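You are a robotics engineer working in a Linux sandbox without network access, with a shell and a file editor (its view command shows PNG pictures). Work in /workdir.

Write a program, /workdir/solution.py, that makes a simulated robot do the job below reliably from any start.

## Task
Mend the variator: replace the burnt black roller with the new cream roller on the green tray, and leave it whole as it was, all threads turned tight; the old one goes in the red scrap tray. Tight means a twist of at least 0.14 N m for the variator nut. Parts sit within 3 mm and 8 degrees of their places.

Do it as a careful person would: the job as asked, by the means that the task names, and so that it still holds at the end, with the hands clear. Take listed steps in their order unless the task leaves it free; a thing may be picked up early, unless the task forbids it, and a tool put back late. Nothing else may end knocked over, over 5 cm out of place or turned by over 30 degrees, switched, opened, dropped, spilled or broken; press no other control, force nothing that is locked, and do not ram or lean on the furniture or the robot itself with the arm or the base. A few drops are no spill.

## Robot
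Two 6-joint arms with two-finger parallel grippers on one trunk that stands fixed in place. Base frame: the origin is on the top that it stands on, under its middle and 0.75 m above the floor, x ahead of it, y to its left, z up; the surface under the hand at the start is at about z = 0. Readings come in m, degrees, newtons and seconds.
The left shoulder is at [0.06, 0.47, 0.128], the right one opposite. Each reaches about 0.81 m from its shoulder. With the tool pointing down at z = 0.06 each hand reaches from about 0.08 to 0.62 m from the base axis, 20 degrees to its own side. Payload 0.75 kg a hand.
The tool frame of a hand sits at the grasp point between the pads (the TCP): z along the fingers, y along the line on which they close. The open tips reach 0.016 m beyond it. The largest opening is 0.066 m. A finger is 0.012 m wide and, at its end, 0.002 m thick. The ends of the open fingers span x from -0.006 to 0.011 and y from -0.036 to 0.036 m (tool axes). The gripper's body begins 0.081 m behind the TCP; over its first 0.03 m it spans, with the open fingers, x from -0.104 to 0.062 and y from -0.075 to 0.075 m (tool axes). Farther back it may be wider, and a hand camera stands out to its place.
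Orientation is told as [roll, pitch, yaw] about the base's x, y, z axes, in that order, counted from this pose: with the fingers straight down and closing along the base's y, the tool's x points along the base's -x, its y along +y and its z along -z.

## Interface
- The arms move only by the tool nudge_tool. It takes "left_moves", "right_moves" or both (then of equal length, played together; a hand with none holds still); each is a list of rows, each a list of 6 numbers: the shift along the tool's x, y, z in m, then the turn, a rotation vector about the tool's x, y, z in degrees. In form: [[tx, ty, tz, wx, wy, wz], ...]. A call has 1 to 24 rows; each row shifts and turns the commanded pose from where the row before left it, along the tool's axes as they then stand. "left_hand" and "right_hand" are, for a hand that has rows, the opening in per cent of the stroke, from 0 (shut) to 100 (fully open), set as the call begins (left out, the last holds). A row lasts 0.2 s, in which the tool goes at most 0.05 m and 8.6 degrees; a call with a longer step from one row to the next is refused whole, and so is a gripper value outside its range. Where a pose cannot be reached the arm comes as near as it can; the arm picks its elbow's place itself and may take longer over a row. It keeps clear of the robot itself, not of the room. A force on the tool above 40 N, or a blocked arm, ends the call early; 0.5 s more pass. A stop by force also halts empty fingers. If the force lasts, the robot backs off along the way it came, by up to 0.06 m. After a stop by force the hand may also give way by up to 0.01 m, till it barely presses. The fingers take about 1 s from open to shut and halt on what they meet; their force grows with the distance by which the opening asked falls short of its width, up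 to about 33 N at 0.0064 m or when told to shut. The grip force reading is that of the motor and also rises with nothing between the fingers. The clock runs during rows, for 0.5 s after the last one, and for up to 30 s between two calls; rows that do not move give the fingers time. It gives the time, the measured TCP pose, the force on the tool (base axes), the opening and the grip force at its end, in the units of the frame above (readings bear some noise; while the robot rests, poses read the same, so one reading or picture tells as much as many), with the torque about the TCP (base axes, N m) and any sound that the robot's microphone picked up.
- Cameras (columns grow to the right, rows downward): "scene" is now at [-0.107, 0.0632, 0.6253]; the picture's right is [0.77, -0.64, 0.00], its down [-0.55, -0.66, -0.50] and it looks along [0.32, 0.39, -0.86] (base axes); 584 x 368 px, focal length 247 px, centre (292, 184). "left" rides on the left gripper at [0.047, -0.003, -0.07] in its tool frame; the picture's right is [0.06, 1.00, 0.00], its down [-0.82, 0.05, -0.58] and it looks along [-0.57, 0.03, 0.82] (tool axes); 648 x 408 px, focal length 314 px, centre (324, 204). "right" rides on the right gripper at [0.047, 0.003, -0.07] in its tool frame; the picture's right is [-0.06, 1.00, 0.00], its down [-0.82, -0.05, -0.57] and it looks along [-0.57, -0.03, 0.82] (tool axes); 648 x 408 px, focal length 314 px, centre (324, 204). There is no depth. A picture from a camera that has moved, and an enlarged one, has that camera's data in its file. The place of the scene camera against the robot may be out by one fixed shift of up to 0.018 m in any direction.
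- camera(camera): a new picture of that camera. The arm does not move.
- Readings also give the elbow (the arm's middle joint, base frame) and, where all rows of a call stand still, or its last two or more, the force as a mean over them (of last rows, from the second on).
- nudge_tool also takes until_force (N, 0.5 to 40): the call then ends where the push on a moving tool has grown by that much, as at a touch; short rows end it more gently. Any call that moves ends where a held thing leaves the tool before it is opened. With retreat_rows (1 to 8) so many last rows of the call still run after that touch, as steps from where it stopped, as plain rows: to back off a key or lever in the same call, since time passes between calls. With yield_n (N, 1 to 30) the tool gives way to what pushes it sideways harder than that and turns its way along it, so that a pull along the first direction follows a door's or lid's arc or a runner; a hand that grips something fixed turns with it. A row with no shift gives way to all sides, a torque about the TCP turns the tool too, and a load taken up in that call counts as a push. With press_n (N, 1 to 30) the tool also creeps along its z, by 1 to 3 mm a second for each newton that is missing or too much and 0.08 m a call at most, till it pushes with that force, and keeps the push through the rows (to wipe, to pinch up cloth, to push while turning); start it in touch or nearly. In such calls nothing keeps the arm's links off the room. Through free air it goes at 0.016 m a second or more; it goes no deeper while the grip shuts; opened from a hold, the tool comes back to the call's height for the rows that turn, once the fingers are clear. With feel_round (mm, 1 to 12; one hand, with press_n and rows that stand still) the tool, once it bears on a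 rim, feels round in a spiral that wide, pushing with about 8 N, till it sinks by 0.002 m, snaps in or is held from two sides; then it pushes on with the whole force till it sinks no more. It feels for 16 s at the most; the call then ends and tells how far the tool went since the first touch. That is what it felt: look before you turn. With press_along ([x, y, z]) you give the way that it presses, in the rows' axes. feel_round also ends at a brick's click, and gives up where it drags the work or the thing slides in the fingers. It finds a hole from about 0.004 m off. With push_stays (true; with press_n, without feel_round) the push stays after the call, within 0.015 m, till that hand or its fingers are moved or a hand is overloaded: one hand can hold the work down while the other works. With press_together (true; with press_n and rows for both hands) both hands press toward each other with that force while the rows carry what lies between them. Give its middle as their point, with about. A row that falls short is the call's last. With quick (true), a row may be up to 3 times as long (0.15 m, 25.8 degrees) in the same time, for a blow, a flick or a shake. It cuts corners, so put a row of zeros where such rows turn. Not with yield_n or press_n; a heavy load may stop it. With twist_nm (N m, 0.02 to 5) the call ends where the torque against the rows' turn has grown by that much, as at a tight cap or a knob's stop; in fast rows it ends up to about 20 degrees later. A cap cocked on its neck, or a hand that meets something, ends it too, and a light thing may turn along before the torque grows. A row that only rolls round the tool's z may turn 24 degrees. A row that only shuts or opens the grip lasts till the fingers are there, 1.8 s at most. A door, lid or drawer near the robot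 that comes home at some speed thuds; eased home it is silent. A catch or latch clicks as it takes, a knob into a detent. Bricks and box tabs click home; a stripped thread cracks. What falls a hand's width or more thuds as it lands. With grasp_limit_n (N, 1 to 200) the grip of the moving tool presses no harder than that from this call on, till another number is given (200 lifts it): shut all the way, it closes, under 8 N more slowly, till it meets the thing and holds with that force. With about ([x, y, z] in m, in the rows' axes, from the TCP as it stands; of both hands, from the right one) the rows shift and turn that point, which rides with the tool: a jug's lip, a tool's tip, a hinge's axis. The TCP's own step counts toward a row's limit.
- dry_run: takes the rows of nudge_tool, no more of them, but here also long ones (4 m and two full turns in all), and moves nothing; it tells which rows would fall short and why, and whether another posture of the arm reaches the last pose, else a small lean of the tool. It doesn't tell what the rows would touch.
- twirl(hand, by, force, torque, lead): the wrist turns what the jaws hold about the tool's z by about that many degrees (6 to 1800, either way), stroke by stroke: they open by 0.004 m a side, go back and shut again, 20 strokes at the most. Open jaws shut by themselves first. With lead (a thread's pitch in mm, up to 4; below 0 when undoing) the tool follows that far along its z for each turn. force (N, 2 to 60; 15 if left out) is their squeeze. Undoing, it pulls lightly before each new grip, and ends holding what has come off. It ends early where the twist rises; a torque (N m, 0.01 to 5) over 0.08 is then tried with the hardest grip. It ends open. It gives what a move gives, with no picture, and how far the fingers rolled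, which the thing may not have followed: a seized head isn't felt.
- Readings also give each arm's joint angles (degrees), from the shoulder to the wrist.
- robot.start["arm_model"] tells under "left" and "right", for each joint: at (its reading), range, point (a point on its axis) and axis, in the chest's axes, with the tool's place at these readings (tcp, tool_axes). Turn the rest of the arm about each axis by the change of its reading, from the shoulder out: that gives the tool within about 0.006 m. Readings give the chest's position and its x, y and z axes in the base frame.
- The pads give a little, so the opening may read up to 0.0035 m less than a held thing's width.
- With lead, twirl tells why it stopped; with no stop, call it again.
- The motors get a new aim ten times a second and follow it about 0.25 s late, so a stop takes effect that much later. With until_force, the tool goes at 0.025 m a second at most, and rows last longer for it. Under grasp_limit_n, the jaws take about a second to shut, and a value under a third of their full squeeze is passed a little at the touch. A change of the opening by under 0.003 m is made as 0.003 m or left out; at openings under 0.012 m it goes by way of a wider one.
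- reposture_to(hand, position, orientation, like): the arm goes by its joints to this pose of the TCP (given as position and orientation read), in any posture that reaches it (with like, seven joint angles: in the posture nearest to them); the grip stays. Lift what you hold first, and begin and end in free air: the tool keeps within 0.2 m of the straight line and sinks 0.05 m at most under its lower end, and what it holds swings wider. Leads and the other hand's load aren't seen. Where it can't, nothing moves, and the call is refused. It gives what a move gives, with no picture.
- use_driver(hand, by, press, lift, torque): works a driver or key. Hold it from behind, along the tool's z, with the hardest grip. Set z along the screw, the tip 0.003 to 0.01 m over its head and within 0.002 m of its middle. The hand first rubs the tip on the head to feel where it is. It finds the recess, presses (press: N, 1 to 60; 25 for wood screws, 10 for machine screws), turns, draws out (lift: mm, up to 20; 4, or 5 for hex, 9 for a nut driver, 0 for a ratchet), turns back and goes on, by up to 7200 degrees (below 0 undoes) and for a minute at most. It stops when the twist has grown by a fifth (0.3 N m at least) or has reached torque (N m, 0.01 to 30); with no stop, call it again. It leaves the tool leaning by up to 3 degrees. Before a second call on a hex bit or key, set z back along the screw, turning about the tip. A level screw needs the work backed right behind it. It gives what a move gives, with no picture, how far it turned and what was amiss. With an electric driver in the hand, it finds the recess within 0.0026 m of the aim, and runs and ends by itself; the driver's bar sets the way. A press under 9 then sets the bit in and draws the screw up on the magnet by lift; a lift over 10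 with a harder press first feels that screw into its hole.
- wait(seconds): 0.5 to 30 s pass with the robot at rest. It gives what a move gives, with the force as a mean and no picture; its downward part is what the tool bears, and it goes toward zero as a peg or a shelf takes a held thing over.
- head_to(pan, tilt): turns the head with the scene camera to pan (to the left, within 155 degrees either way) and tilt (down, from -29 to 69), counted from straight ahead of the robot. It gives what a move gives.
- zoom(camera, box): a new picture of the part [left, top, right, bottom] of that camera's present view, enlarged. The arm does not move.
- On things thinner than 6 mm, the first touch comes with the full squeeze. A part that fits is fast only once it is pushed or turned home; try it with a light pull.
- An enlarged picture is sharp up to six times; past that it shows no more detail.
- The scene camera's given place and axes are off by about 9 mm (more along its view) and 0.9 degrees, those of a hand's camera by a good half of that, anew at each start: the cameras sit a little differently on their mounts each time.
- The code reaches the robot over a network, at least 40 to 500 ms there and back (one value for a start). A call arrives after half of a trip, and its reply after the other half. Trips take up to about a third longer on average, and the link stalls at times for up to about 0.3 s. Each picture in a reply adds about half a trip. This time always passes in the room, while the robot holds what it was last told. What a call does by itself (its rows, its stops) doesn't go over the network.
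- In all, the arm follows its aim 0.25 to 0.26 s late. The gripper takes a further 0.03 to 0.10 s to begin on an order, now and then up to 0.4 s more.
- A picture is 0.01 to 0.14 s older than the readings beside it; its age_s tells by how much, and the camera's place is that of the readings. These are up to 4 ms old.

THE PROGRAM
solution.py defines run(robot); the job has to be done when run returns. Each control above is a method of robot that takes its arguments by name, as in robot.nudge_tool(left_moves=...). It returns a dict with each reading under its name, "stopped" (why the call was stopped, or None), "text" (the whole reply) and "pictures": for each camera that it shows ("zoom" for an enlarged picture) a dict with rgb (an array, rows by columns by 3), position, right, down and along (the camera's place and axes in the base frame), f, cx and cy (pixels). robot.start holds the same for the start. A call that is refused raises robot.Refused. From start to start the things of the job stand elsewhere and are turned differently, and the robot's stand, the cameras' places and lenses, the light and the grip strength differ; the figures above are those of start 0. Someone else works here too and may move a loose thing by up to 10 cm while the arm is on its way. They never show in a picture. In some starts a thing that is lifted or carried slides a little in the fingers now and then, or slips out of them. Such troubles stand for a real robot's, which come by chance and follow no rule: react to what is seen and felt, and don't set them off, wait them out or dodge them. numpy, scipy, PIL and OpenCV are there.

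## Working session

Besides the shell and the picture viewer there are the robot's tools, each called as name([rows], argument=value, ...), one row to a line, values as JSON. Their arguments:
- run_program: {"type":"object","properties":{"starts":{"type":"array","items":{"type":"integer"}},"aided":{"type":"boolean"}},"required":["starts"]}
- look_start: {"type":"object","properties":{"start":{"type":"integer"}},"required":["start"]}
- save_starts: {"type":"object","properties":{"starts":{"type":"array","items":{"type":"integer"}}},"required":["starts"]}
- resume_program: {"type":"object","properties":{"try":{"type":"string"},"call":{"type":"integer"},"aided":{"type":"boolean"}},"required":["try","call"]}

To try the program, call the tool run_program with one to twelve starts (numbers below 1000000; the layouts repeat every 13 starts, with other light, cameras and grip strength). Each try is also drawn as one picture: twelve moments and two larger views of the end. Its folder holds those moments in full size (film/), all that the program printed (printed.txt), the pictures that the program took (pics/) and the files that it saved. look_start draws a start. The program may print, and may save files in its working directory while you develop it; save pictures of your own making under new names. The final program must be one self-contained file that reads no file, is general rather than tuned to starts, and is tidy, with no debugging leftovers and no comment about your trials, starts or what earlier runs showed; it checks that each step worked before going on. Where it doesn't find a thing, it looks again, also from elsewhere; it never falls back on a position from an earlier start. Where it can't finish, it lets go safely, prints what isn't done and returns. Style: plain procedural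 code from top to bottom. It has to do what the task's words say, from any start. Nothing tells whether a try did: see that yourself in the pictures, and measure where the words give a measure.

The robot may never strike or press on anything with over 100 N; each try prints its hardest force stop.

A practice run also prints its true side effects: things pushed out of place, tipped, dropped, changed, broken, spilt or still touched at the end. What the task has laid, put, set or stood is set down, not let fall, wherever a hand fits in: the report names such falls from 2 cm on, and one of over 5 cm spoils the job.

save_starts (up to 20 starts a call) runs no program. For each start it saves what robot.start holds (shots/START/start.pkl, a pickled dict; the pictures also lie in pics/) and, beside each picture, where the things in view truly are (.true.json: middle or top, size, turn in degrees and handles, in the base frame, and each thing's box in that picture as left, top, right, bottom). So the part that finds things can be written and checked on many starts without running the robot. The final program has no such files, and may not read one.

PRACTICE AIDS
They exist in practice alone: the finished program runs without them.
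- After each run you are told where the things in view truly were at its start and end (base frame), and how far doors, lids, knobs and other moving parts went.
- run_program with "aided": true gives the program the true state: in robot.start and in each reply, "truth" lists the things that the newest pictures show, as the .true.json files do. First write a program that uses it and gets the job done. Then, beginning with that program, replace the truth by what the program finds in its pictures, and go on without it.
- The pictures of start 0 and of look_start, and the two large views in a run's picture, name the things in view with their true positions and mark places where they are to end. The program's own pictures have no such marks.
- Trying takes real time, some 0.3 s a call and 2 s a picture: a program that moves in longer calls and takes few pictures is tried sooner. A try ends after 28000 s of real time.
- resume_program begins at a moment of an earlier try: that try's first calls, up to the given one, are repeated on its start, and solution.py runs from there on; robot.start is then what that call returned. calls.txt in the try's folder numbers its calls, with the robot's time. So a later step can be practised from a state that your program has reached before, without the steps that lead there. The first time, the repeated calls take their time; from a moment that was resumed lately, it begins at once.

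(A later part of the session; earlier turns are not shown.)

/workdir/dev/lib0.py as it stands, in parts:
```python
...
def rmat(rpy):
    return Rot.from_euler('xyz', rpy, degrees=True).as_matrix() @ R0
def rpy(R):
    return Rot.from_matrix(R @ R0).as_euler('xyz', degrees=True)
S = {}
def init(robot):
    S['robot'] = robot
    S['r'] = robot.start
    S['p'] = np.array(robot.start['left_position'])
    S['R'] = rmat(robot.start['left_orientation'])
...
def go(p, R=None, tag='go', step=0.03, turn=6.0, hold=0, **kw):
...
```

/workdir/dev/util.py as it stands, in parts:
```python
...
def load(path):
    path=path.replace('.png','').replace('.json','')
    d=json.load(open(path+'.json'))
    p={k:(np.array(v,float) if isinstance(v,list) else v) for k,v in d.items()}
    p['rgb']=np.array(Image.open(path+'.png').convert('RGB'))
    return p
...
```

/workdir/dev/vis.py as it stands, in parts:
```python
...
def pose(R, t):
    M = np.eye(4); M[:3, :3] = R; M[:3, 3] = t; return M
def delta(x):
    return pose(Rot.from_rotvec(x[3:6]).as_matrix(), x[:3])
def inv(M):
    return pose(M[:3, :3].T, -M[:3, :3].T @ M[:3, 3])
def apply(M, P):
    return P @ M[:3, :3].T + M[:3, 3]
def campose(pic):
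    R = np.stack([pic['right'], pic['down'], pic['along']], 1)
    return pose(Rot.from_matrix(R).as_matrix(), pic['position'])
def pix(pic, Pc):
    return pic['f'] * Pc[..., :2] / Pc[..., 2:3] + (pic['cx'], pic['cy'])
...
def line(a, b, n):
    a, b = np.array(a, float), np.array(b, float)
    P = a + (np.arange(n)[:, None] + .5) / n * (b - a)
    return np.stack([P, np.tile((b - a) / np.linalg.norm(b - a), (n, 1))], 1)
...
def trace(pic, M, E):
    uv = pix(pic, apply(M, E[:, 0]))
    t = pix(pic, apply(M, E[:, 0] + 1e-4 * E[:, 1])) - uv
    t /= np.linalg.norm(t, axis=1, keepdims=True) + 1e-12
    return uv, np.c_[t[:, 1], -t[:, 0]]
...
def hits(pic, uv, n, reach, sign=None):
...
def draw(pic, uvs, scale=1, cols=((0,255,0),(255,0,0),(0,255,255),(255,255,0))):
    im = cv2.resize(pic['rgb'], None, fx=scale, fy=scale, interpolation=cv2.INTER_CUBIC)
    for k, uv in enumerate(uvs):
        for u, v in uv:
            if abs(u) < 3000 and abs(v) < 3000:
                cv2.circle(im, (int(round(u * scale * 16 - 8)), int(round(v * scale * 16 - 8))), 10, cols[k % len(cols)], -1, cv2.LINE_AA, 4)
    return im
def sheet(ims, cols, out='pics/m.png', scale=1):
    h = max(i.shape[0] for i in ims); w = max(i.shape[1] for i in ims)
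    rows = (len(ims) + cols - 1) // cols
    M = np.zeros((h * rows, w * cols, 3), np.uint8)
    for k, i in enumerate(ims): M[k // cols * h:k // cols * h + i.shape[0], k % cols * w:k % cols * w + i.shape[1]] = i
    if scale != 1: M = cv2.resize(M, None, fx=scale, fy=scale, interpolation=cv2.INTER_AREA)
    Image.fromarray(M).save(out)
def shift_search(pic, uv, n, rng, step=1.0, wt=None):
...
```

View /workdir/pics/m.png

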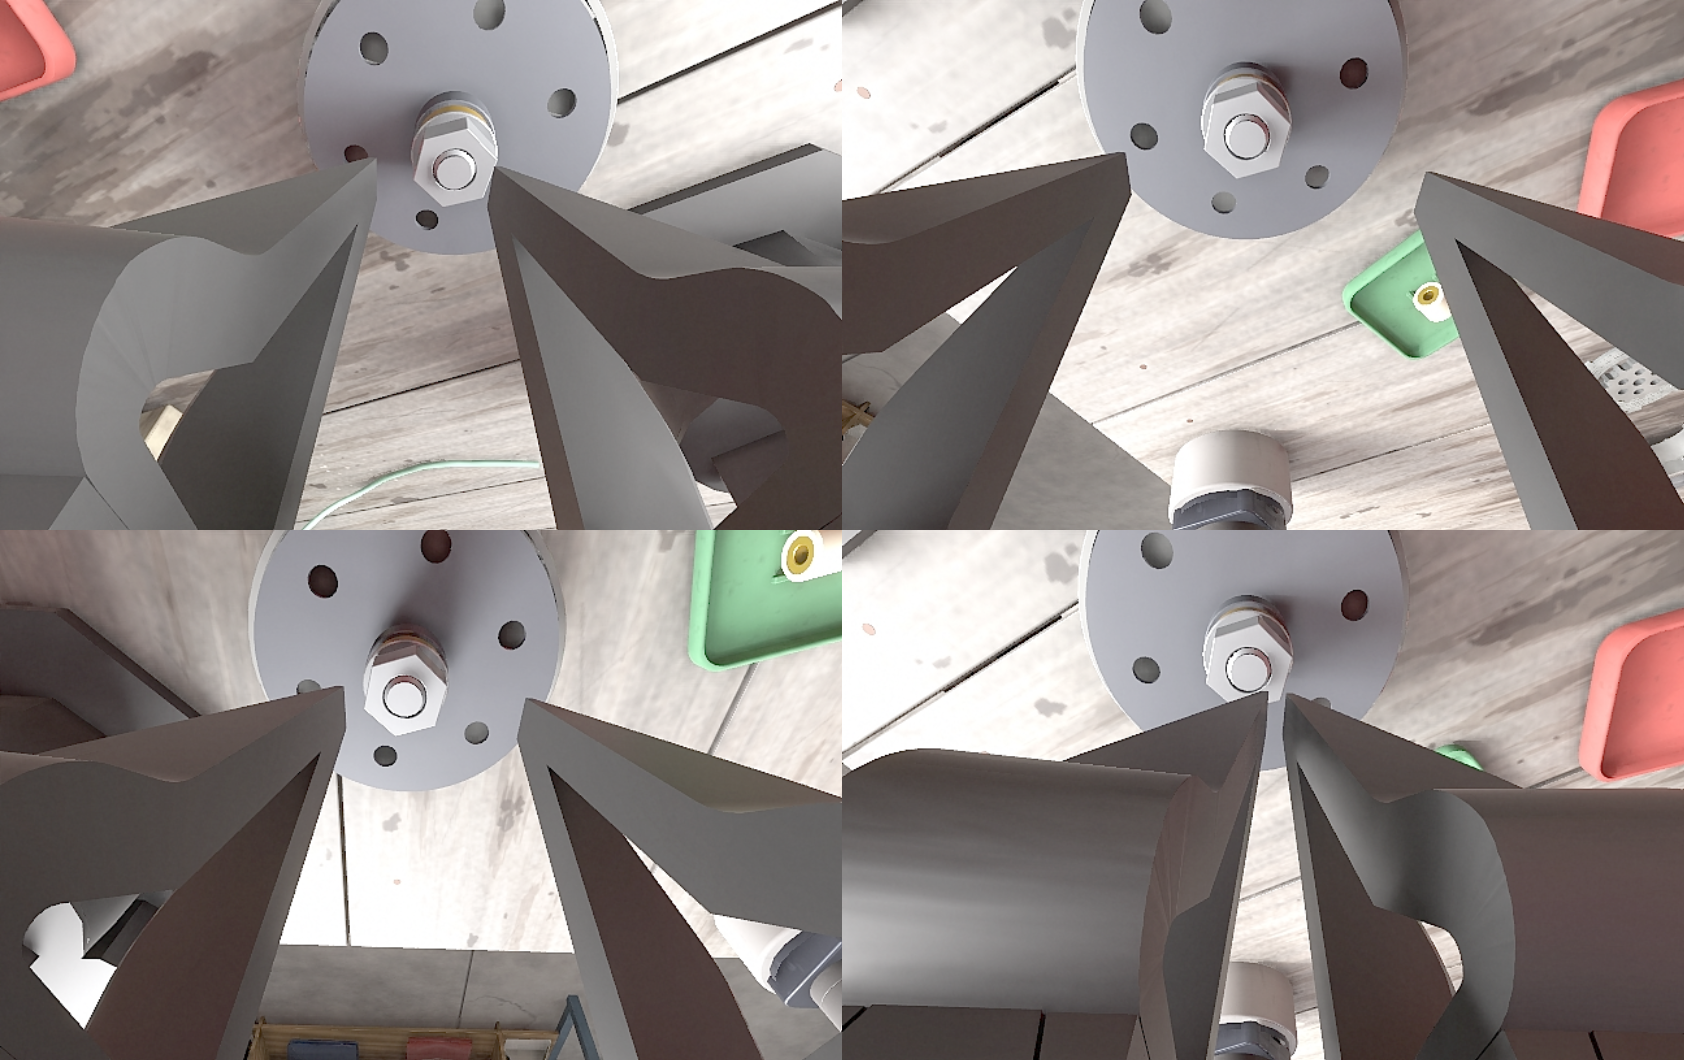

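```bash
cd /workdir; cat > dev/t3.py <<'EOF'
import sys; sys.path.insert(0,'dev')
from vis import *
along=np.array([-0.574,0.034,0.818]); right=np.array([0.060,0.998,0.0]); along/=np.linalg.norm(along); right-=along*(right@along); right/=np.linalg.norm(right)
X0=pose(np.stack([right,np.cross(along,right),along],1),[0.0472,-0.0029,-0.0698])
def fingers(g,w):
    A=np.array([g[0],g[1],g[2]]); B=np.array([g[3],g[4],g[5]]); C=np.array([g[6],g[7],-0.02]); D=np.array([g[8],g[9],-0.045])
    E=[]
    for s in (-1,1):
        m=lambda P:(P+[0,w/2,0])*[1,s,1]
        E+=[line(m(A*.97+C*.03),m(C),24),line(m(A*.8+B*.2),m(A*.1+B*.9),8),line(m(B*.97+D*.03),m(D),30)]
    return np.concatenate(E)
if __name__=='__main__':
    data=pickle.load(open('dev/data4.pkl','rb'))
    # first guess from hand-picked pixels of start 3
    px={0.026:dict(L=[(374,157),(377,198),(130,230),(293,530)],R=[(494,165),(489,208),(735,262),(556,530)]),
        0.066:dict(L=[(284,152),(289,194),(0,198),(148,530)],R=[(585,171),(573,213),(842,243),(706,530)]),
        0.040:dict(L=[(343,157),(346,199),(60,220),(245,530)],R=[(525,168),(518,210),(800,256),(610,530)])}
    pic=data[0]['L']['pic']
    def res(x):
        g=x[6:]; M=inv(X0@delta(x[:6])); out=[]
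        A=g[0:3];B=g[3:6];C=np.r_[g[6:8],-.02];D=np.r_[g[8:10],-.045]
        for w,d in px.items():
            for s,k in ((-1,'L'),(1,'R')):
                a,b,c,dd=[pix(pic,apply(M,(P+[0,w/2,0])*[1,s,1])) for P in (A,B,C,D)]
                q=np.array(d[k])/1.3
                cr=lambda u,v:u[0]*v[1]-u[1]*v[0]
                out+=[*(a-q[0]),*(b-q[1]),cr((c-a)/np.linalg.norm(c-a),q[2]-a),cr((dd-b)/np.linalg.norm(dd-b),q[3]-b)]
        return np.r_[out,x[:3]/.003,x[3:6]/.005,(g[2]-.016)/.0001,(g[0]+g[3])/.0005]
    r=least_squares(res,np.r_[np.zeros(6),.005,0,.016,-.005,0,.016,.012,.01,-.015,0]); print(np.round(r.x,4),np.abs(r.fun).max())
    g=r.x[6:]
    X={}
    def fit(Ls,g,x,reaches):
        for reach in reaches:
            H=[]
            for L in Ls:
                E=fingers(g,L['r']['left_gripper_width']); uv,n=trace(L['pic'],inv(X0@delta(x)),E); H.append((E,n,*hits(L['pic'],uv,n,reach)))
            def res(x,gg=None):
                M=inv(X0@delta(x))
                return np.concatenate([w*((pix(L['pic'],apply(M,(E if gg is None else fingers(gg,L['r']['left_gripper_width']))[:,0]))-q)*n).sum(1) for L,(E,n,q,w) in zip(Ls,H)]+[x[:3]/.006,x[3:]/.012])
            x=least_squares(res,x,loss='cauchy',f_scale=max(.4,reach/5),x_scale=[1,1,1,20,20,20]).x
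        return x,res
    LS={s:[D['L'] for D in data if D['s']==s and D['L']['tag']!='z2'] for s in (0,1,2,3,4,8)}
    for s,Ls in LS.items():
        L=Ls[6]; uv,n=trace(L['pic'],inv(X0),fingers(g,L['r']['left_gripper_width'])); D,sc=shift_search(L['pic'],uv,n,30,1.5)
        X[s],_=fit(Ls,g,np.r_[-D*.09/314.4,0,0,0,0],[10,8,6,4,3,2])
    for it in range(6):
        R={}
        for s in X: X[s],R[s]=fit(LS[s],g,X[s],[3,2])
        def allres(v): return np.concatenate([R[s](v[10+6*i:16+6*i],v[:10]) for i,s in enumerate(X)]+[[(v[2]-.016)/1e-5,(v[0]+v[3])/1e-5]])
        r=least_squares(allres,np.r_[g,np.concatenate(list(X.values()))],loss='cauchy',f_scale=.4,max_nfev=6,x_scale='jac'); g=r.x[:10]
        for i,s in enumerate(X): X[s]=r.x[10+6*i:16+6*i]
        print(np.round(g*1000,2),np.median(np.abs(r.fun)),np.mean(np.abs(r.fun)<.5))
    for s in X:
        Xs=X0@delta(X[s]); print(s,'mount',np.round((Xs[:3,3]-X0[:3,3])*1000,1),np.round(Rot.from_matrix(Xs[:3,:3]@X0[:3,:3].T).as_rotvec(degrees=True),2))
        for D in data:
            if D['s']==s and D['L']['tag'].startswith('yaw'):
                r=D['L']['r']; T=pose(rmat(r['left_orientation']),r['left_position']); Tt=D['W']@inv(D['M'])@inv(Xs)
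                if D['in']>.72: print('    %-8s'%D['L']['tag'],'%.2f'%D['in'],np.round((Tt[:3,3]-T[:3,3])*1000,1),np.round(Rot.from_matrix(Tt[:3,:3]@T[:3,:3].T).as_rotvec(degrees=True),1))
    pickle.dump((g,X),open('dev/fing.pkl','wb'))
    sheet([draw(L['pic'],[trace(L['pic'],inv(X0@delta(X[s])),fingers(g,L['r']['left_gripper_width']))[0]]) for s in (0,2) for L in (LS[s][6],LS[s][3])],2)
EOF
time python3 dev/t3.py
```

```text
[-0.0029  0.0084  0.0035 -0.0022  0.0021 -0.0081  0.0047  0.0005  0.016
 -0.0046  0.      0.0139  0.013   0.0116 -0.0215  0.0043] 6.607303481821468
[  1.65   0.34  16.    -7.    -0.21  13.64   9.89  14.41 -27.31   5.59] 0.13914748269812086 0.8348204327459291
[ 15.43   0.19  16.     5.77  -0.16  14.11  22.    16.49 -16.83   6.  ] 0.12647598368470814 0.8680571046174437
[ 12.65   0.16  16.     2.68  -0.16  15.03  19.52  17.44 -19.41   6.09] 0.1112765833140895 0.896163283515503
[  7.38   0.16  16.    -2.59  -0.16  15.04  14.21  17.45 -24.77   6.1 ] 0.10654776883397506 0.9034128931519072
[  5.02   0.16  16.    -4.96  -0.16  15.05  11.85  17.47 -27.11   6.1 ] 0.10679977206285539 0.9020745036805711
[  5.02   0.16  16.    -4.96  -0.16  15.05  11.85  17.47 -27.11   6.1 ] 0.1067117295591977 0.9043051527994647
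0 mount [-3.4 -0.7 -2.1] [-0.06 -0.61 -0.27]
    yaw0     0.83 [-4.3  0.1 -0.7] [-1.8  0.6  0.5]
    yaw60    0.79 [-4.4 -3.5 -0.6] [-2.   0.5  0.5]
    yaw120   0.84 [-1.7 -5.5 -0.3] [-2.   0.2  0.4]
    yaw60    0.83 [-4.6 -3.5 -0.5] [-1.9  0.5  0.5]
    yaw0     0.82 [-4.2  0.1 -0.6] [-1.8  0.7  0.5]
    yaw-60   0.89 [-1.2  1.5 -0.6] [-1.6  0.5  0.5]
    yaw-120  0.89 [ 1.7 -0.5 -0.4] [-1.5  0.1  0.4]
    yaw-60   0.86 [-1.2  1.5 -0.7] [-1.5  0.5  0.4]
    yaw0     0.85 [-4.3 -0.  -0.6] [-1.8  0.6  0.5]
1 mount [-7.5  4.2 -2.1] [-0.41  0.31 -0.44]
    yaw0     0.90 [-2.3 -0.7 -0.6] [-0.2 -1.6 -3. ]
    yaw60    0.87 [-2.6 -4.4 -1. ] [-0.2 -1.8 -2.9]
    yaw120   0.91 [ 0.5 -6.5 -0.8] [-0.3 -1.9 -2.8]
    yaw60    0.84 [-2.5 -4.3 -0.8] [-0.3 -1.8 -2.9]
    yaw0     0.81 [-2.  -0.7 -0.7] [-0.2 -1.5 -3.1]
    yaw-60   0.91 [ 0.9  0.7 -0.6] [-0.1 -1.7 -2.9]
    yaw-120  0.91 [ 3.9 -1.4 -0.5] [ 0.1 -1.9 -2.8]
    yaw-60   0.81 [ 1.2  0.8 -0.7] [-0.1 -1.6 -3. ]
    yaw0     0.87 [-2.  -0.7 -0.7] [-0.2 -1.6 -3. ]
2 mount [-3.4 -2.2  4.9] [-0.34 -0.03 -0.36]
    yaw0     0.80 [-8.6 -4.1  4.8] [-2.1  1.1 -0.7]
    yaw60    0.81 [-5.1 -8.2  5.1] [-2.9  1.  -0.7]
    yaw120   0.88 [ 0.5 -7.4  4.9] [-3.2  0.5 -0.7]
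    yaw60    0.83 [-4.8 -8.3  5.1] [-2.9  1.1 -0.7]
    yaw0     0.75 [-8.4 -4.2  5. ] [-2.2  1.  -0.8]
    yaw-60   0.87 [-6.4  0.9  4.8] [-1.8  0.6 -0.8]
    yaw-120  0.94 [-1.2  1.8  5. ] [-2.1 -0.1 -0.7]
    yaw-60   0.82 [-6.4  1.   4.8] [-1.8  0.6 -0.8]
    yaw0     0.82 [-8.6 -3.9  4.9] [-2.2  1.  -0.8]
3 mount [-9.1 -2.1 -0.9] [ 0.16 -0.3  -0.22]
    yaw0     0.90 [-0.5 -3.3 -0.8] [-0.8 -2.2  2.9]
    yaw60    0.86 [-2.2 -6.6 -0.9] [-0.9 -2.4  3.1]
    yaw120   0.82 [-0.5 -9.5 -0.7] [-0.9 -2.5  3. ]
    yaw60    0.86 [-2.3 -6.4 -1. ] [-1.  -2.4  3. ]
    yaw-60   0.94 [ 2.9 -3.4 -0.6] [-0.6 -2.3  2.9]
    yaw-120  0.89 [ 4.5 -6.6 -0.5] [-0.5 -2.7  3. ]
    yaw0     0.87 [-0.4 -3.1 -0.7] [-0.8 -2.2  2.9]
4 mount [ 1.6 -2.9 -3. ] [-0.1  -0.07  0.14]
    yaw0     0.82 [-1.6  1.4 -1.5] [ 0.9 -1.4 -0.1]
    yaw60    0.85 [-2.  -2.3 -1.8] [ 0.6 -1.6 -0.1]
    yaw120   0.89 [ 1.2 -4.4 -1.8] [ 0.6 -1.8  0. ]
    yaw60    0.89 [-1.7 -2.2 -1.6] [ 0.6 -1.6 -0. ]
    yaw0     0.84 [-1.3  1.3 -1.6] [ 0.9 -1.4 -0.1]
    yaw-60   0.95 [ 2.1  3.  -1.4] [ 1.1 -1.5  0. ]
    yaw-120  0.90 [ 5.1  0.8 -1.4] [ 1.2 -1.8 -0.1]
    yaw-60   0.90 [ 2.1  3.  -1.4] [ 1.1 -1.5 -0. ]
    yaw0     0.79 [-1.5  1.4 -1.5] [ 0.9 -1.5 -0.1]
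8 mount [-3.6  3.4  2.4] [0.52 0.1  2.32]
    yaw0     0.85 [-6.5  5.5  5.2] [-1.   0.3  0.3]
    yaw0     0.77 [-6.4  5.   5.4] [-0.9  0.4  0.2]
    yaw-60   0.74 [1.1 3.1 5.5] [-2.   0.2  0.2]
    yaw-60   0.74 [1.1 2.9 5.5] [-1.9  0.2  0.3]
    yaw0     0.78 [-6.2  5.2  5.4] [-1.   0.2  0.3]
real	0m14.988s
user	0m17.310s
sys	0m0.239s
```

View /workdir/pics/m.png

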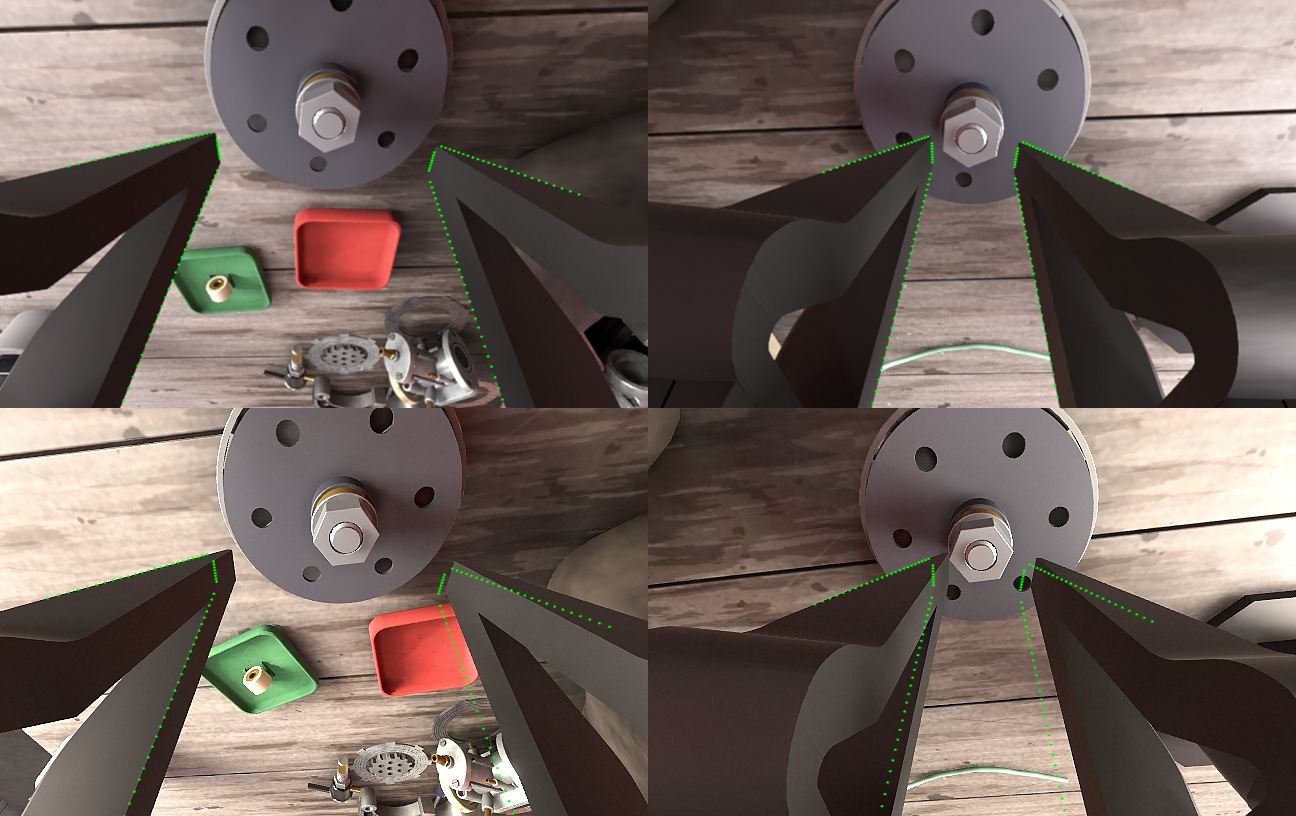

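```bash
cd /workdir; cat > dev/t4.py <<'EOF'
import sys; sys.path.insert(0,'dev')
from vis import *
from t3 import X0, fingers
data=pickle.load(open('dev/data4.pkl','rb')); g,X=pickle.load(open('dev/fing.pkl','rb'))
for s in (0,1,3,4):
    Ds=[D for D in data if D['s']==s and D['L']['tag'].startswith('yaw') and D['in']>.75]
    Xs=X0@delta(X[s])
    def res(v):
        G=delta(np.r_[v[0],v[1],0,v[2],v[3],0]); out=[]
        for D in Ds:
            r=D['L']['r']; T=campose(D['L']['pic'])@inv(X0); Tt=D['W']@inv(D['M'])@inv(G@Xs)
            out+=[*((Tt[:3,3]-T[:3,3]-v[4:7])*1000),*(Rot.from_matrix(Tt[:3,:3]@T[:3,:3].T).as_rotvec(degrees=True)-v[7:10])]
        return np.array(out)
    r=least_squares(res,np.zeros(10)); print(s,np.round(r.x[:2]*1000,2),np.round(np.degrees(r.x[2:4]),2),np.round(r.x[4:7]*1000,1),np.round(r.x[7:],2),'rms',np.round(r.fun.reshape(-1,6).std(0),2))
EOF
python3 dev/t4.py
cat > dev/e4.py <<'EOF'
def run(robot):
    init(robot)
    out = open('log.txt', 'w')
    def rep(tag, r):
        print(tag, 't=%.1f' % r['clock'], 'err', np.round((np.array(r['left_position']) - S['p']) * 1000, 1), np.round(np.array(r['left_orientation']) - rpy(S['R']), 1), r['left_wrist_force'], file=out, flush=True)
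    global show
    show = rep
    P = np.array([0.3, 0.3, 0.2])
    go(P + [0, 0, 0.05], rmat([0, 0, -35]))
    go(P, tag='down')
    for i in range(5): rep('wait1', robot.wait(seconds=1))
    rep('wait5', robot.wait(seconds=5))
    for d in ([1, 0, 0], [1, 0, 0], [-2, 0, 0], [0, 1, 0], [0, 1, 0], [0, -2, 0], [0, 0, 1], [0, 0, 1], [0, 0, -2]):
        go(S['p'] + np.array(d) / 1000, tag=str(d))
    go(P + [0, 0, 0.05]); go(P, tag='down')
    for i in range(2): rep('still', robot.nudge_tool(left_moves=[[0.0] * 6] * 10))
    for amp in (0.004, 0.008):
        go(P + [0, 0, 0.05]); go(P, tag='down')
        pts = [np.zeros(3)] + [amp * (1 - k / 8) * (-1) ** k * np.array([0, 0, 1.]) for k in range(8)] + [np.zeros(3)]
        rep('dither', robot.nudge_tool(left_moves=[[*map(float, b - a), 0, 0, 0] for a, b in zip(pts, pts[1:])]))
    go(P + [0, 0, 0.05]); go(P, tag='slow down', step=0.003)
    go(P + [0.05, 0, 0], tag='x'); go(P, tag='back')
    go(P + [0, 0.05, 0], tag='y'); go(P, tag='back')
    go(P + [0, 0.05, 0], tag='y'); go(P, tag='back slow', step=0.003)
    rep('turn', robot.nudge_tool(left_moves=[[0, 0, 0, 0, 0, 20.]] * 6 + [[0, 0, 0, 0, 0, -20.]] * 6))
    print(robot.dry_run(left_moves=[[0, 0, 0.05, 0, 0, 0.], [0, 0, 0, 0, 0, 200.], [0.7, 0, 0, 0, 0, 0]]))
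EOF
cat dev/lib0.py dev/e4.py > solution.py
```

```text
0 [ 3.4  -0.01] [0.2  0.25] [-1.3 -2.2 -0.7] [-1.78  0.32  0.56] rms [0.12 0.1  0.12 0.03 0.03 0.04]
1 [ 3.46 -0.13] [0.17 0.11] [ 0.8 -2.7 -0.8] [-0.19 -1.71 -2.97] rms [0.15 0.1  0.13 0.04 0.07 0.09]
3 [ 3.42 -0.03] [0.23 0.08] [ 1.1 -6.8 -0.8] [-0.78 -2.43  2.93] rms [0.14 0.15 0.07 0.04 0.05 0.05]
4 [ 3.64 -0.09] [0.19 0.19] [ 1.8 -0.6 -1.6] [ 0.91 -1.66 -0.08] rms [0.08 0.1  0.1  0.05 0.05 0.04]
```

run_program(starts=[0])

```text
start 0: the program ran to its end; ended at 66 s after 37 calls; force stops 0; side effects: none; picture: runs/005_start0/film.png
truly, at the start (base frame, m): variator pulley on its stand middle [0.315, 0.287, 0.045], turned -69.0 degrees; cream roller middle [0.209, 0.096, 0.014], turned -172.0 degrees; ramp plate middle [0.315, 0.287, 0.057], turned -69.0 degrees; spacer collar middle [0.315, 0.287, 0.069], turned -69.0 degrees; variator nut middle [0.315, 0.287, 0.08], turned -69.0 degrees; scrap top [0.326, 0.139, 0.004], turned -93.0 degrees; clutch pressure plate middle [0.49, -0.328, 0.017], turned -80.0 degrees; cardboard scrap middle [0.53, -0.541, 0.001], turned -90.0 degrees; blue flat screwdriver middle [0.545, -0.361, 0.009], turned 93.0 degrees; worn brake shoe middle [0.475, -0.31, 0.013], turned 38.0 degrees; emery stick middle [0.394, -0.27, 0.003], turned 8.0 degrees; gear lever middle [0.629, -0.365, 0.026], turned -88.0 degrees; primary gear middle [0.666, -0.446, 0.059], turned -12.0 degrees; starter motor middle [0.661, -0.363, 0.036], turned -117.0 degrees; clutch plate middle [0.618, -0.29, 0.039], turned -72.0 degrees; float bowl middle [0.425, -0.187, 0.018], turned -120.0 degrees
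truly, at the end (base frame, m): variator pulley on its stand middle [0.315, 0.287, 0.045], turned -69.0 degrees; cream roller middle [0.209, 0.096, 0.014], turned -172.0 degrees; ramp plate middle [0.315, 0.287, 0.057], turned -69.0 degrees; spacer collar middle [0.315, 0.287, 0.069], turned -69.0 degrees; variator nut middle [0.315, 0.287, 0.08], turned -69.0 degrees; scrap top [0.326, 0.139, 0.004], turned -93.0 degrees; clutch pressure plate middle [0.49, -0.328, 0.017], turned -80.0 degrees; cardboard scrap middle [0.53, -0.541, 0.001], turned -90.0 degrees; red scrap tray middle [0.326, 0.139, 0.009], turned -93.0 degrees; blue flat screwdriver middle [0.545, -0.361, 0.009], turned 93.0 degrees; worn brake shoe middle [0.475, -0.31, 0.013], turned 38.0 degrees; steel brake shoe middle [0.517, 0.22, 0.051], turned 45.0 degrees; emery stick middle [0.394, -0.27, 0.003], turned 8.0 degrees; green tray middle [0.209, 0.096, 0.006], turned -85.0 degrees; gear lever middle [0.629, -0.365, 0.026], turned -88.0 degrees; primary gear middle [0.666, -0.446, 0.059], turned -12.0 degrees
{'stopped': None, 'text': 'left hand would fall short: row 2, 3 (row 2: joint 6 at its end (1 is at the shoulder); short by 0.001 m and 24.0 degrees; no clear posture reaches the last pose from here)', 'left hand would fall short': 'row 2, 3 (row 2: joint 6 at its end (1 is at the shoulder); short by 0.001 m and 24.0 degrees; no clear posture reaches the last pose from here)', 'pictures': {}}
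```

```bash
cd /workdir; cat runs/005_start0/log.txt
```

```text
go t=1.9 err [-0.3  0.6  2.9] [ 0.1 -0.2  0.4] [0.5, 0.0, 1.5]
down t=3.1 err [-1.  -0.2  3.6] [ 0.1 -0.2  0.1] [0.5, -0.4, 1.4]
wait1 t=5.0 err [-1.1 -0.4  2.6] [ 0.1 -0.2  0.1] [0.0, 1.5, 0.9]
wait1 t=6.8 err [-1.2 -0.3  2.3] [ 0.1 -0.1  0.1] [0.0, 0.2, 2.2]
wait1 t=8.6 err [-1.1 -0.2  1.9] [ 0.1 -0.1  0.1] [0.0, -0.2, 1.5]
wait1 t=10.5 err [-1.1 -0.2  1.7] [ 0.  -0.1  0.1] [0.1, -0.2, 1.0]
wait1 t=12.3 err [-1.2 -0.2  1.5] [0.  0.  0.1] [-1.2, -0.2, 0.5]
wait5 t=18.2 err [-1.8 -0.4  1. ] [0. 0. 0.] [-0.6, 0.3, 0.4]
[1, 0, 0] t=19.3 err [-2.3 -0.6  0.1] [0.  0.2 0. ] [-1.0, 1.7, 0.3]
[1, 0, 0] t=20.4 err [-2.5  0.4 -0.2] [0.  0.3 0. ] [-1.9, 0.8, -0.5]
[-2, 0, 0] t=21.4 err [-0.5  0.4 -0.1] [0.  0.3 0. ] [-0.5, 0.5, 0.4]
[0, 1, 0] t=22.4 err [-0.4 -0.6 -0.1] [0.  0.3 0. ] [-0.7, 0.2, 0.1]
[0, 1, 0] t=23.4 err [-0.4 -1.6 -0.2] [0.  0.3 0. ] [1.0, -0.2, 1.0]
[0, -2, 0] t=24.4 err [-0.4  0.5 -0.2] [0.  0.3 0. ] [-0.9, 0.1, -0.7]
[0, 0, 1] t=25.5 err [-0.4  0.4 -1.2] [0.  0.3 0. ] [-1.2, 0.9, -1.0]
[0, 0, 1] t=26.5 err [-0.7  0.7 -2.1] [0.  0.4 0. ] [-1.6, 1.4, -1.6]
[0, 0, -2] t=27.5 err [-0.6  0.6  0. ] [0.  0.4 0. ] [0.1, 0.4, 0.3]
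go t=28.8 err [-0.5  0.2 -4.8] [ 0.   0.7 -0.1] [-0.1, 0.9, -1.2]
down t=30.0 err [-0.2 -1.4  2.2] [0. 0. 0.] [0.8, -0.7, 0.8]
still t=32.8 err [-1.  -1.   0.3] [0.  0.2 0. ] [0.7, -0.5, 1.3]
still t=35.6 err [-1.1 -1.   0. ] [0.  0.2 0. ] [0.5, -0.2, 0.8]
go t=36.8 err [-0.3 -1.4 -3.6] [0.  0.4 0. ] [-1.3, 1.4, -1.3]
down t=38.2 err [ 0.5 -2.1  3.3] [ 0.  -0.2  0. ] [0.0, 0.5, 1.2]
dither t=40.8 err [-0.2 -1.  -0.3] [0.  0.1 0. ] [1.4, -0.4, 0.8]
go t=42.0 err [-0.7 -0.7 -5.2] [ 0.   0.7 -0.1] [0.0, -0.8, -1.9]
down t=43.2 err [-0.9 -0.1 -0.8] [0.  0.4 0. ] [1.3, -1.2, 1.3]
dither t=45.9 err [-0.5  0.4 -0.9] [ 0.   0.4 -0.1] [-0.3, 0.8, -0.3]
go t=47.2 err [-0.8  0.4 -6.3] [ 0.   0.9 -0.1] [-0.3, 0.0, -0.8]
slow down t=51.5 err [ 0.7 -0.4  2.7] [ 0.   0.  -0.1] [1.0, 0.1, 0.9]
x t=52.8 err [-1.7  0.4 -1.4] [0.  0.3 0.1] [-2.6, 0.9, -2.1]
back t=54.0 err [ 3.8 -1.5 -1.1] [0.  0.7 0. ] [1.3, -1.4, 1.1]
y t=55.2 err [ 3.  -1.5 -1.2] [0.  0.4 0.1] [2.6, -0.2, 0.3]
back t=56.5 err [-1.9  1.  -1.2] [ 0.   0.5 -0.1] [-2.8, 1.5, -1.5]
y t=57.7 err [ 2.1 -1.6  0.9] [0.  0.3 0. ] [2.3, -1.2, 1.4]
back slow t=62.0 err [-1.7  1.9  0.2] [0.  0.5 0. ] [-1.6, 1.6, -1.5]
turn t=65.2 err [-0.2  0.7  0. ] [ 0.2  0.  -0.2] [0.1, -0.2, -0.4]
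```

```bash
cd /workdir; cat > dev/e5.py <<'EOF'
def run(robot):
    init(robot)
    out = open('log.txt', 'w')
    global show
    show = lambda *a: None
    rng = np.random.default_rng(1)
    P = np.array([0.28, 0.3, 0.14])
    R = rmat([0, 0, -35])
    go(P, R)
    tang = np.array([0.61, 0.79, 0]); rad = np.array([0.79, -0.61, 0])
    def step(p, amps):
        d = 0.6 * tang + np.array([0, 0, 1.0])
        pts = [S['p']] + [p + a * 0.001 * d for a in amps] + [p]
        r = robot.nudge_tool(left_moves=[[*map(float, R.T @ (b - a)), 0, 0, 0] for a, b in zip(pts, pts[1:])])
        S['p'] = p
        return np.array(r['left_position'])
    for name, amps in (('plain', []), ('d2', [3, -3]), ('d4', [4, -3.5, 3, -2]), ('d6', [5, -4.5, 4, -3.5, 3, -2])):
        for k, d in enumerate(([0, 0, .03], [.03, 0, 0], [0, -.03, 0], [-.02, .02, -.02])):
            go(P + d); r = go(P)
            m = np.array(r['left_position']); errs = [m - P]
            for i in range(5):
                m = step(S['p'] + (P - m) * (1.0 if not amps or i else 0), amps); errs.append(m - P)
            m = np.array(robot.wait(seconds=2)['left_position']); errs.append(m - P)
            print(name, k, ' '.join('(%4.1f %4.1f)' % (np.linalg.norm(e[:2]) * 1000, e[2] * 1000) for e in errs), 'slack', np.round((S['p'] - P) * 1000, 1), file=out, flush=True)
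    for name, amps in (('plain', []), ('d2', [3, -3]), ('d4', [4, -3.5, 3, -2])):
        go(P)
        for i in range(3): m = step(S['p'] + (P - m) * (i > 0), [5, -4.5, 4, -3.5, 3, -2])
        T = P.copy(); errs = []
        for i in range(8):
            e = T - m; T = T - [0, 0, .003]
            m = step(S['p'] + [e[0], e[1], -.003], amps); errs.append(m - T)
        print('descend', name, ' '.join('(%4.1f %4.1f %4.1f)' % (e @ rad * 1000, e @ tang * 1000, e[2] * 1000) for e in errs), file=out, flush=True)
    go(P - [0, 0.12, 0.08])
    r = robot.nudge_tool(left_moves=[[0, 0, 0.004, 0, 0, 0]] * 20, until_force=4, left_hand=0)
    print(r['text'], file=out)
    r = robot.wait(seconds=2); print(r['left_position'], r['left_wrist_force'], file=out)
    r = robot.nudge_tool(left_moves=[[0, 0, -0.01, 0, 0, 0]] * 5)
    m = step(S['p'], [5, -4.5, 4, -3.5, 3, -2]); print(m, file=out)
    out.close()
EOF
cat dev/lib0.py dev/e5.py > solution.py
```

```text
(no output)
```

run_program(starts=[1], aided=true)

```text
start 1: the program ran to its end; ended at 242 s after 170 calls; force stops 0; side effects: none; picture: runs/006_start1/film.png
truly, at the start (base frame, m): variator pulley on its stand middle [0.305, 0.31, 0.045], turned -86.0 degrees; cream roller middle [0.207, 0.102, 0.014], turned 156.0 degrees; ramp plate middle [0.305, 0.31, 0.057], turned -86.0 degrees; variator nut middle [0.305, 0.31, 0.08], turned -86.0 degrees; scrap top [0.359, 0.154, 0.004], turned -173.0 degrees; clutch pressure plate middle [0.49, -0.328, 0.017], turned -80.0 degrees; cardboard scrap middle [0.53, -0.541, 0.001], turned -90.0 degrees; blue flat screwdriver middle [0.545, -0.361, 0.009], turned 93.0 degrees; worn brake shoe middle [0.475, -0.31, 0.013], turned 38.0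 degrees; emery stick middle [0.394, -0.27, 0.003], turned 8.0 degrees; gear lever middle [0.629, -0.365, 0.026], turned -88.0 degrees; primary gear middle [0.666, -0.446, 0.059], turned -12.0 degrees; starter motor middle [0.661, -0.363, 0.036], turned -117.0 degrees; clutch plate middle [0.618, -0.29, 0.039], turned -72.0 degrees; float bowl middle [0.425, -0.187, 0.018], turned -120.0 degrees; finned cylinder middle [0.688, -0.445, 0.022], turned 105.0 degrees
truly, at the end (base frame, m): variator pulley on its stand middle [0.305, 0.31, 0.045], turned -86.0 degrees; cream roller middle [0.207, 0.102, 0.014], turned 156.0 degrees; ramp plate middle [0.305, 0.31, 0.057], turned -86.0 degrees; variator nut middle [0.305, 0.31, 0.08], turned -86.0 degrees; scrap top [0.359, 0.154, 0.004], turned -173.0 degrees; red scrap tray middle [0.359, 0.154, 0.009], turned -173.0 degrees; green tray middle [0.207, 0.102, 0.006], turned -116.0 degrees; worn clutch plate middle [0.416, 0.016, 0.001], turned -21.0 degrees; steel brake shoe middle [0.517, 0.22, 0.051], turned 45.0 degrees; choke lever middle [0.391, -0.033, 0.015], turned to -0.0 degrees (shut 0.0, open 45.0); carburettor middle [0.411, -0.018, 0.039], turned 51.0 degrees; small sprocket middle [0.328, -0.055, 0.003], turned -90.0 degrees; alloy clutch plate middle [0.328, -0.055, 0.001], turned -44.0 degrees; ignition coil middle [0.524, 0.168, 0.037], turned -128.0 degrees; clutch pressure plate middle [0.49, -0.328, 0.017], turned -80.0 degrees; fuel tap middle [0.274, -0.063, 0.013], turned -96.0 degrees
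truly, parts that move: choke lever turns from 0 (shut) to 45 (open) degrees: -0 at the start, -0 to -0 on the way, -0 at the end
```

```bash
cd /workdir; grep -v '^right\|^chest' runs/006_start1/log.txt
```

```text
plain 0 ( 3.3  4.5) ( 0.6 -1.1) ( 0.5 -1.3) ( 0.4 -1.5) ( 1.2 -1.6) ( 1.8 -1.5) ( 1.7 -1.2) slack [-1.7  0.1  1. ]
plain 1 ( 2.6 -1.5) ( 1.2 -0.6) ( 0.6  0.2) ( 0.6  0.4) ( 0.7  0.5) ( 0.7  0.5) ( 0.9  0.4) slack [-2.3  1.3  1. ]
plain 2 ( 3.4 -0.4) ( 0.8 -0.4) ( 1.0 -0.5) ( 1.0 -0.4) ( 0.9 -0.3) ( 0.8 -0.2) ( 0.4  0.1) slack [-0.8 -1.2  2. ]
plain 3 ( 4.0 -1.0) ( 1.8  0.9) ( 1.9  1.0) ( 1.6  0.6) ( 0.7 -2.1) ( 0.7 -2.2) ( 0.7 -1.8) slack [-1.   0.1  0.6]
d2 0 ( 1.7  4.3) ( 2.0  1.8) ( 0.4 -1.5) ( 1.2 -1.5) ( 2.2 -1.5) ( 1.3  1.5) ( 1.0  1.8) slack [ 1.1 -1.3  2.7]
d2 1 ( 1.8  0.3) ( 0.8 -0.9) ( 0.5 -0.3) ( 0.4 -0.7) ( 0.6 -0.6) ( 1.4 -0.2) ( 1.3  0.0) slack [-0.2  0.1  2.5]
d2 2 ( 2.8 -0.3) ( 1.2 -1.8) ( 0.7 -0.3) ( 0.6 -0.2) ( 0.6  0.0) ( 1.2  0.4) ( 0.8  0.7) slack [ 0.7 -0.6  2.3]
d2 3 ( 2.6 -0.6) ( 1.0  0.2) ( 0.3 -0.1) ( 0.4 -0.1) ( 0.4 -0.3) ( 0.3 -0.4) ( 0.8 -0.1) slack [ 1.6 -0.8  0.3]
d4 0 ( 0.8  5.4) ( 0.7  2.6) ( 0.9 -0.1) ( 1.0 -1.3) ( 1.3 -1.3) ( 1.9 -0.6) ( 1.9 -0.4) slack [-0.4 -1.1  0.1]
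d4 1 ( 3.9 -1.3) ( 1.6 -2.1) ( 0.1 -0.7) ( 1.4  0.0) ( 0.2  0.8) ( 1.2  1.2) ( 1.2  1.4) slack [-0.2 -0.8  2. ]
d4 2 ( 2.6 -0.3) ( 2.1 -1.4) ( 0.2 -0.2) ( 0.6 -0.1) ( 0.1 -0.1) ( 0.6  0.0) ( 0.5  0.2) slack [-1.6 -0.   1.8]
d4 3 ( 1.7 -2.0) ( 0.6 -0.1) ( 0.5 -0.4) ( 0.4 -0.1) ( 0.5  0.0) ( 0.8  0.0) ( 1.1  0.2) slack [-0.7 -0.8  0.6]
d6 0 ( 2.1  4.2) ( 1.8  1.1) ( 0.9 -0.5) ( 0.6 -0.9) ( 0.5 -1.1) ( 1.9 -1.4) ( 1.9 -1.3) slack [-2.1  1.4  1.4]
d6 1 ( 3.2 -1.4) ( 2.7 -1.0) ( 0.2 -1.1) ( 2.0 -0.4) ( 1.1  1.2) ( 1.0  1.4) ( 1.0  1.3) slack [-0.6  0.4  1.3]
d6 2 ( 2.3 -0.8) ( 2.3 -1.0) ( 0.6 -0.8) ( 0.7 -0.6) ( 0.7 -0.1) ( 1.0  0.1) ( 1.0  0.3) slack [-1.1  0.2  2.5]
d6 3 ( 1.6 -1.3) ( 2.7  0.3) ( 0.5 -1.4) ( 0.6 -0.9) ( 0.7 -0.7) ( 0.7  0.7) ( 0.5  0.9) slack [-1.8  0.7  2.7]
descend plain ( 0.7  0.2  1.0) (-0.5  0.3  1.1) (-0.5 -0.2  1.9) ( 0.4 -0.2  2.3) ( 0.2 -0.2  2.8) ( 0.4 -0.1  2.8) ( 0.0 -0.2  2.9) (-0.3  0.0  2.8)
descend d2 ( 0.6  0.2  1.6) (-0.3 -0.2  1.9) (-0.8  0.5  3.0) ( 0.3 -0.4  3.5) ( 0.9  0.3  2.9) ( 0.1 -0.6  3.5) ( 0.2 -0.3  3.5) ( 0.1  0.5  3.4)
descend d4 ( 1.3  0.6  3.8) ( 0.6 -0.0  3.8) ( 0.3 -0.8  4.6) ( 0.6  0.2  5.6) ( 0.0  0.1  4.3) ( 0.7  0.2  5.1) ( 0.1 -0.1  4.1) ( 0.2  0.4  5.0)
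clock: 235.9
left_position: [0.2853, 0.1764, 0.0158]
left_orientation: [0.4, -0.3, -35.0]
left_wrist_force: [2.2, -3.1, 3.3]
left_wrist_torque: [0.12, 0.11, 0.03]
left_gripper_width: 0.0
left_grip_force: 25.0
left_joint angles: [52.7, 15.0, 0.0, 113.6, -0.6, 51.4, 18.1]
left_elbow: [0.142, 0.3631, 0.402]
left joints allow a turn about the tool's z of: [190.0, -150.0]
head pan, tilt: [9.4, 61.1]
stopped in row 14 (left hand): the force on the tool changed by as much as was asked; the commanded pose now lies on the row's line, as far along as the tool got
[0.2852, 0.1767, 0.0158] [2.3, -2.2, 0.0]
[0.2822 0.1812 0.0622]
```

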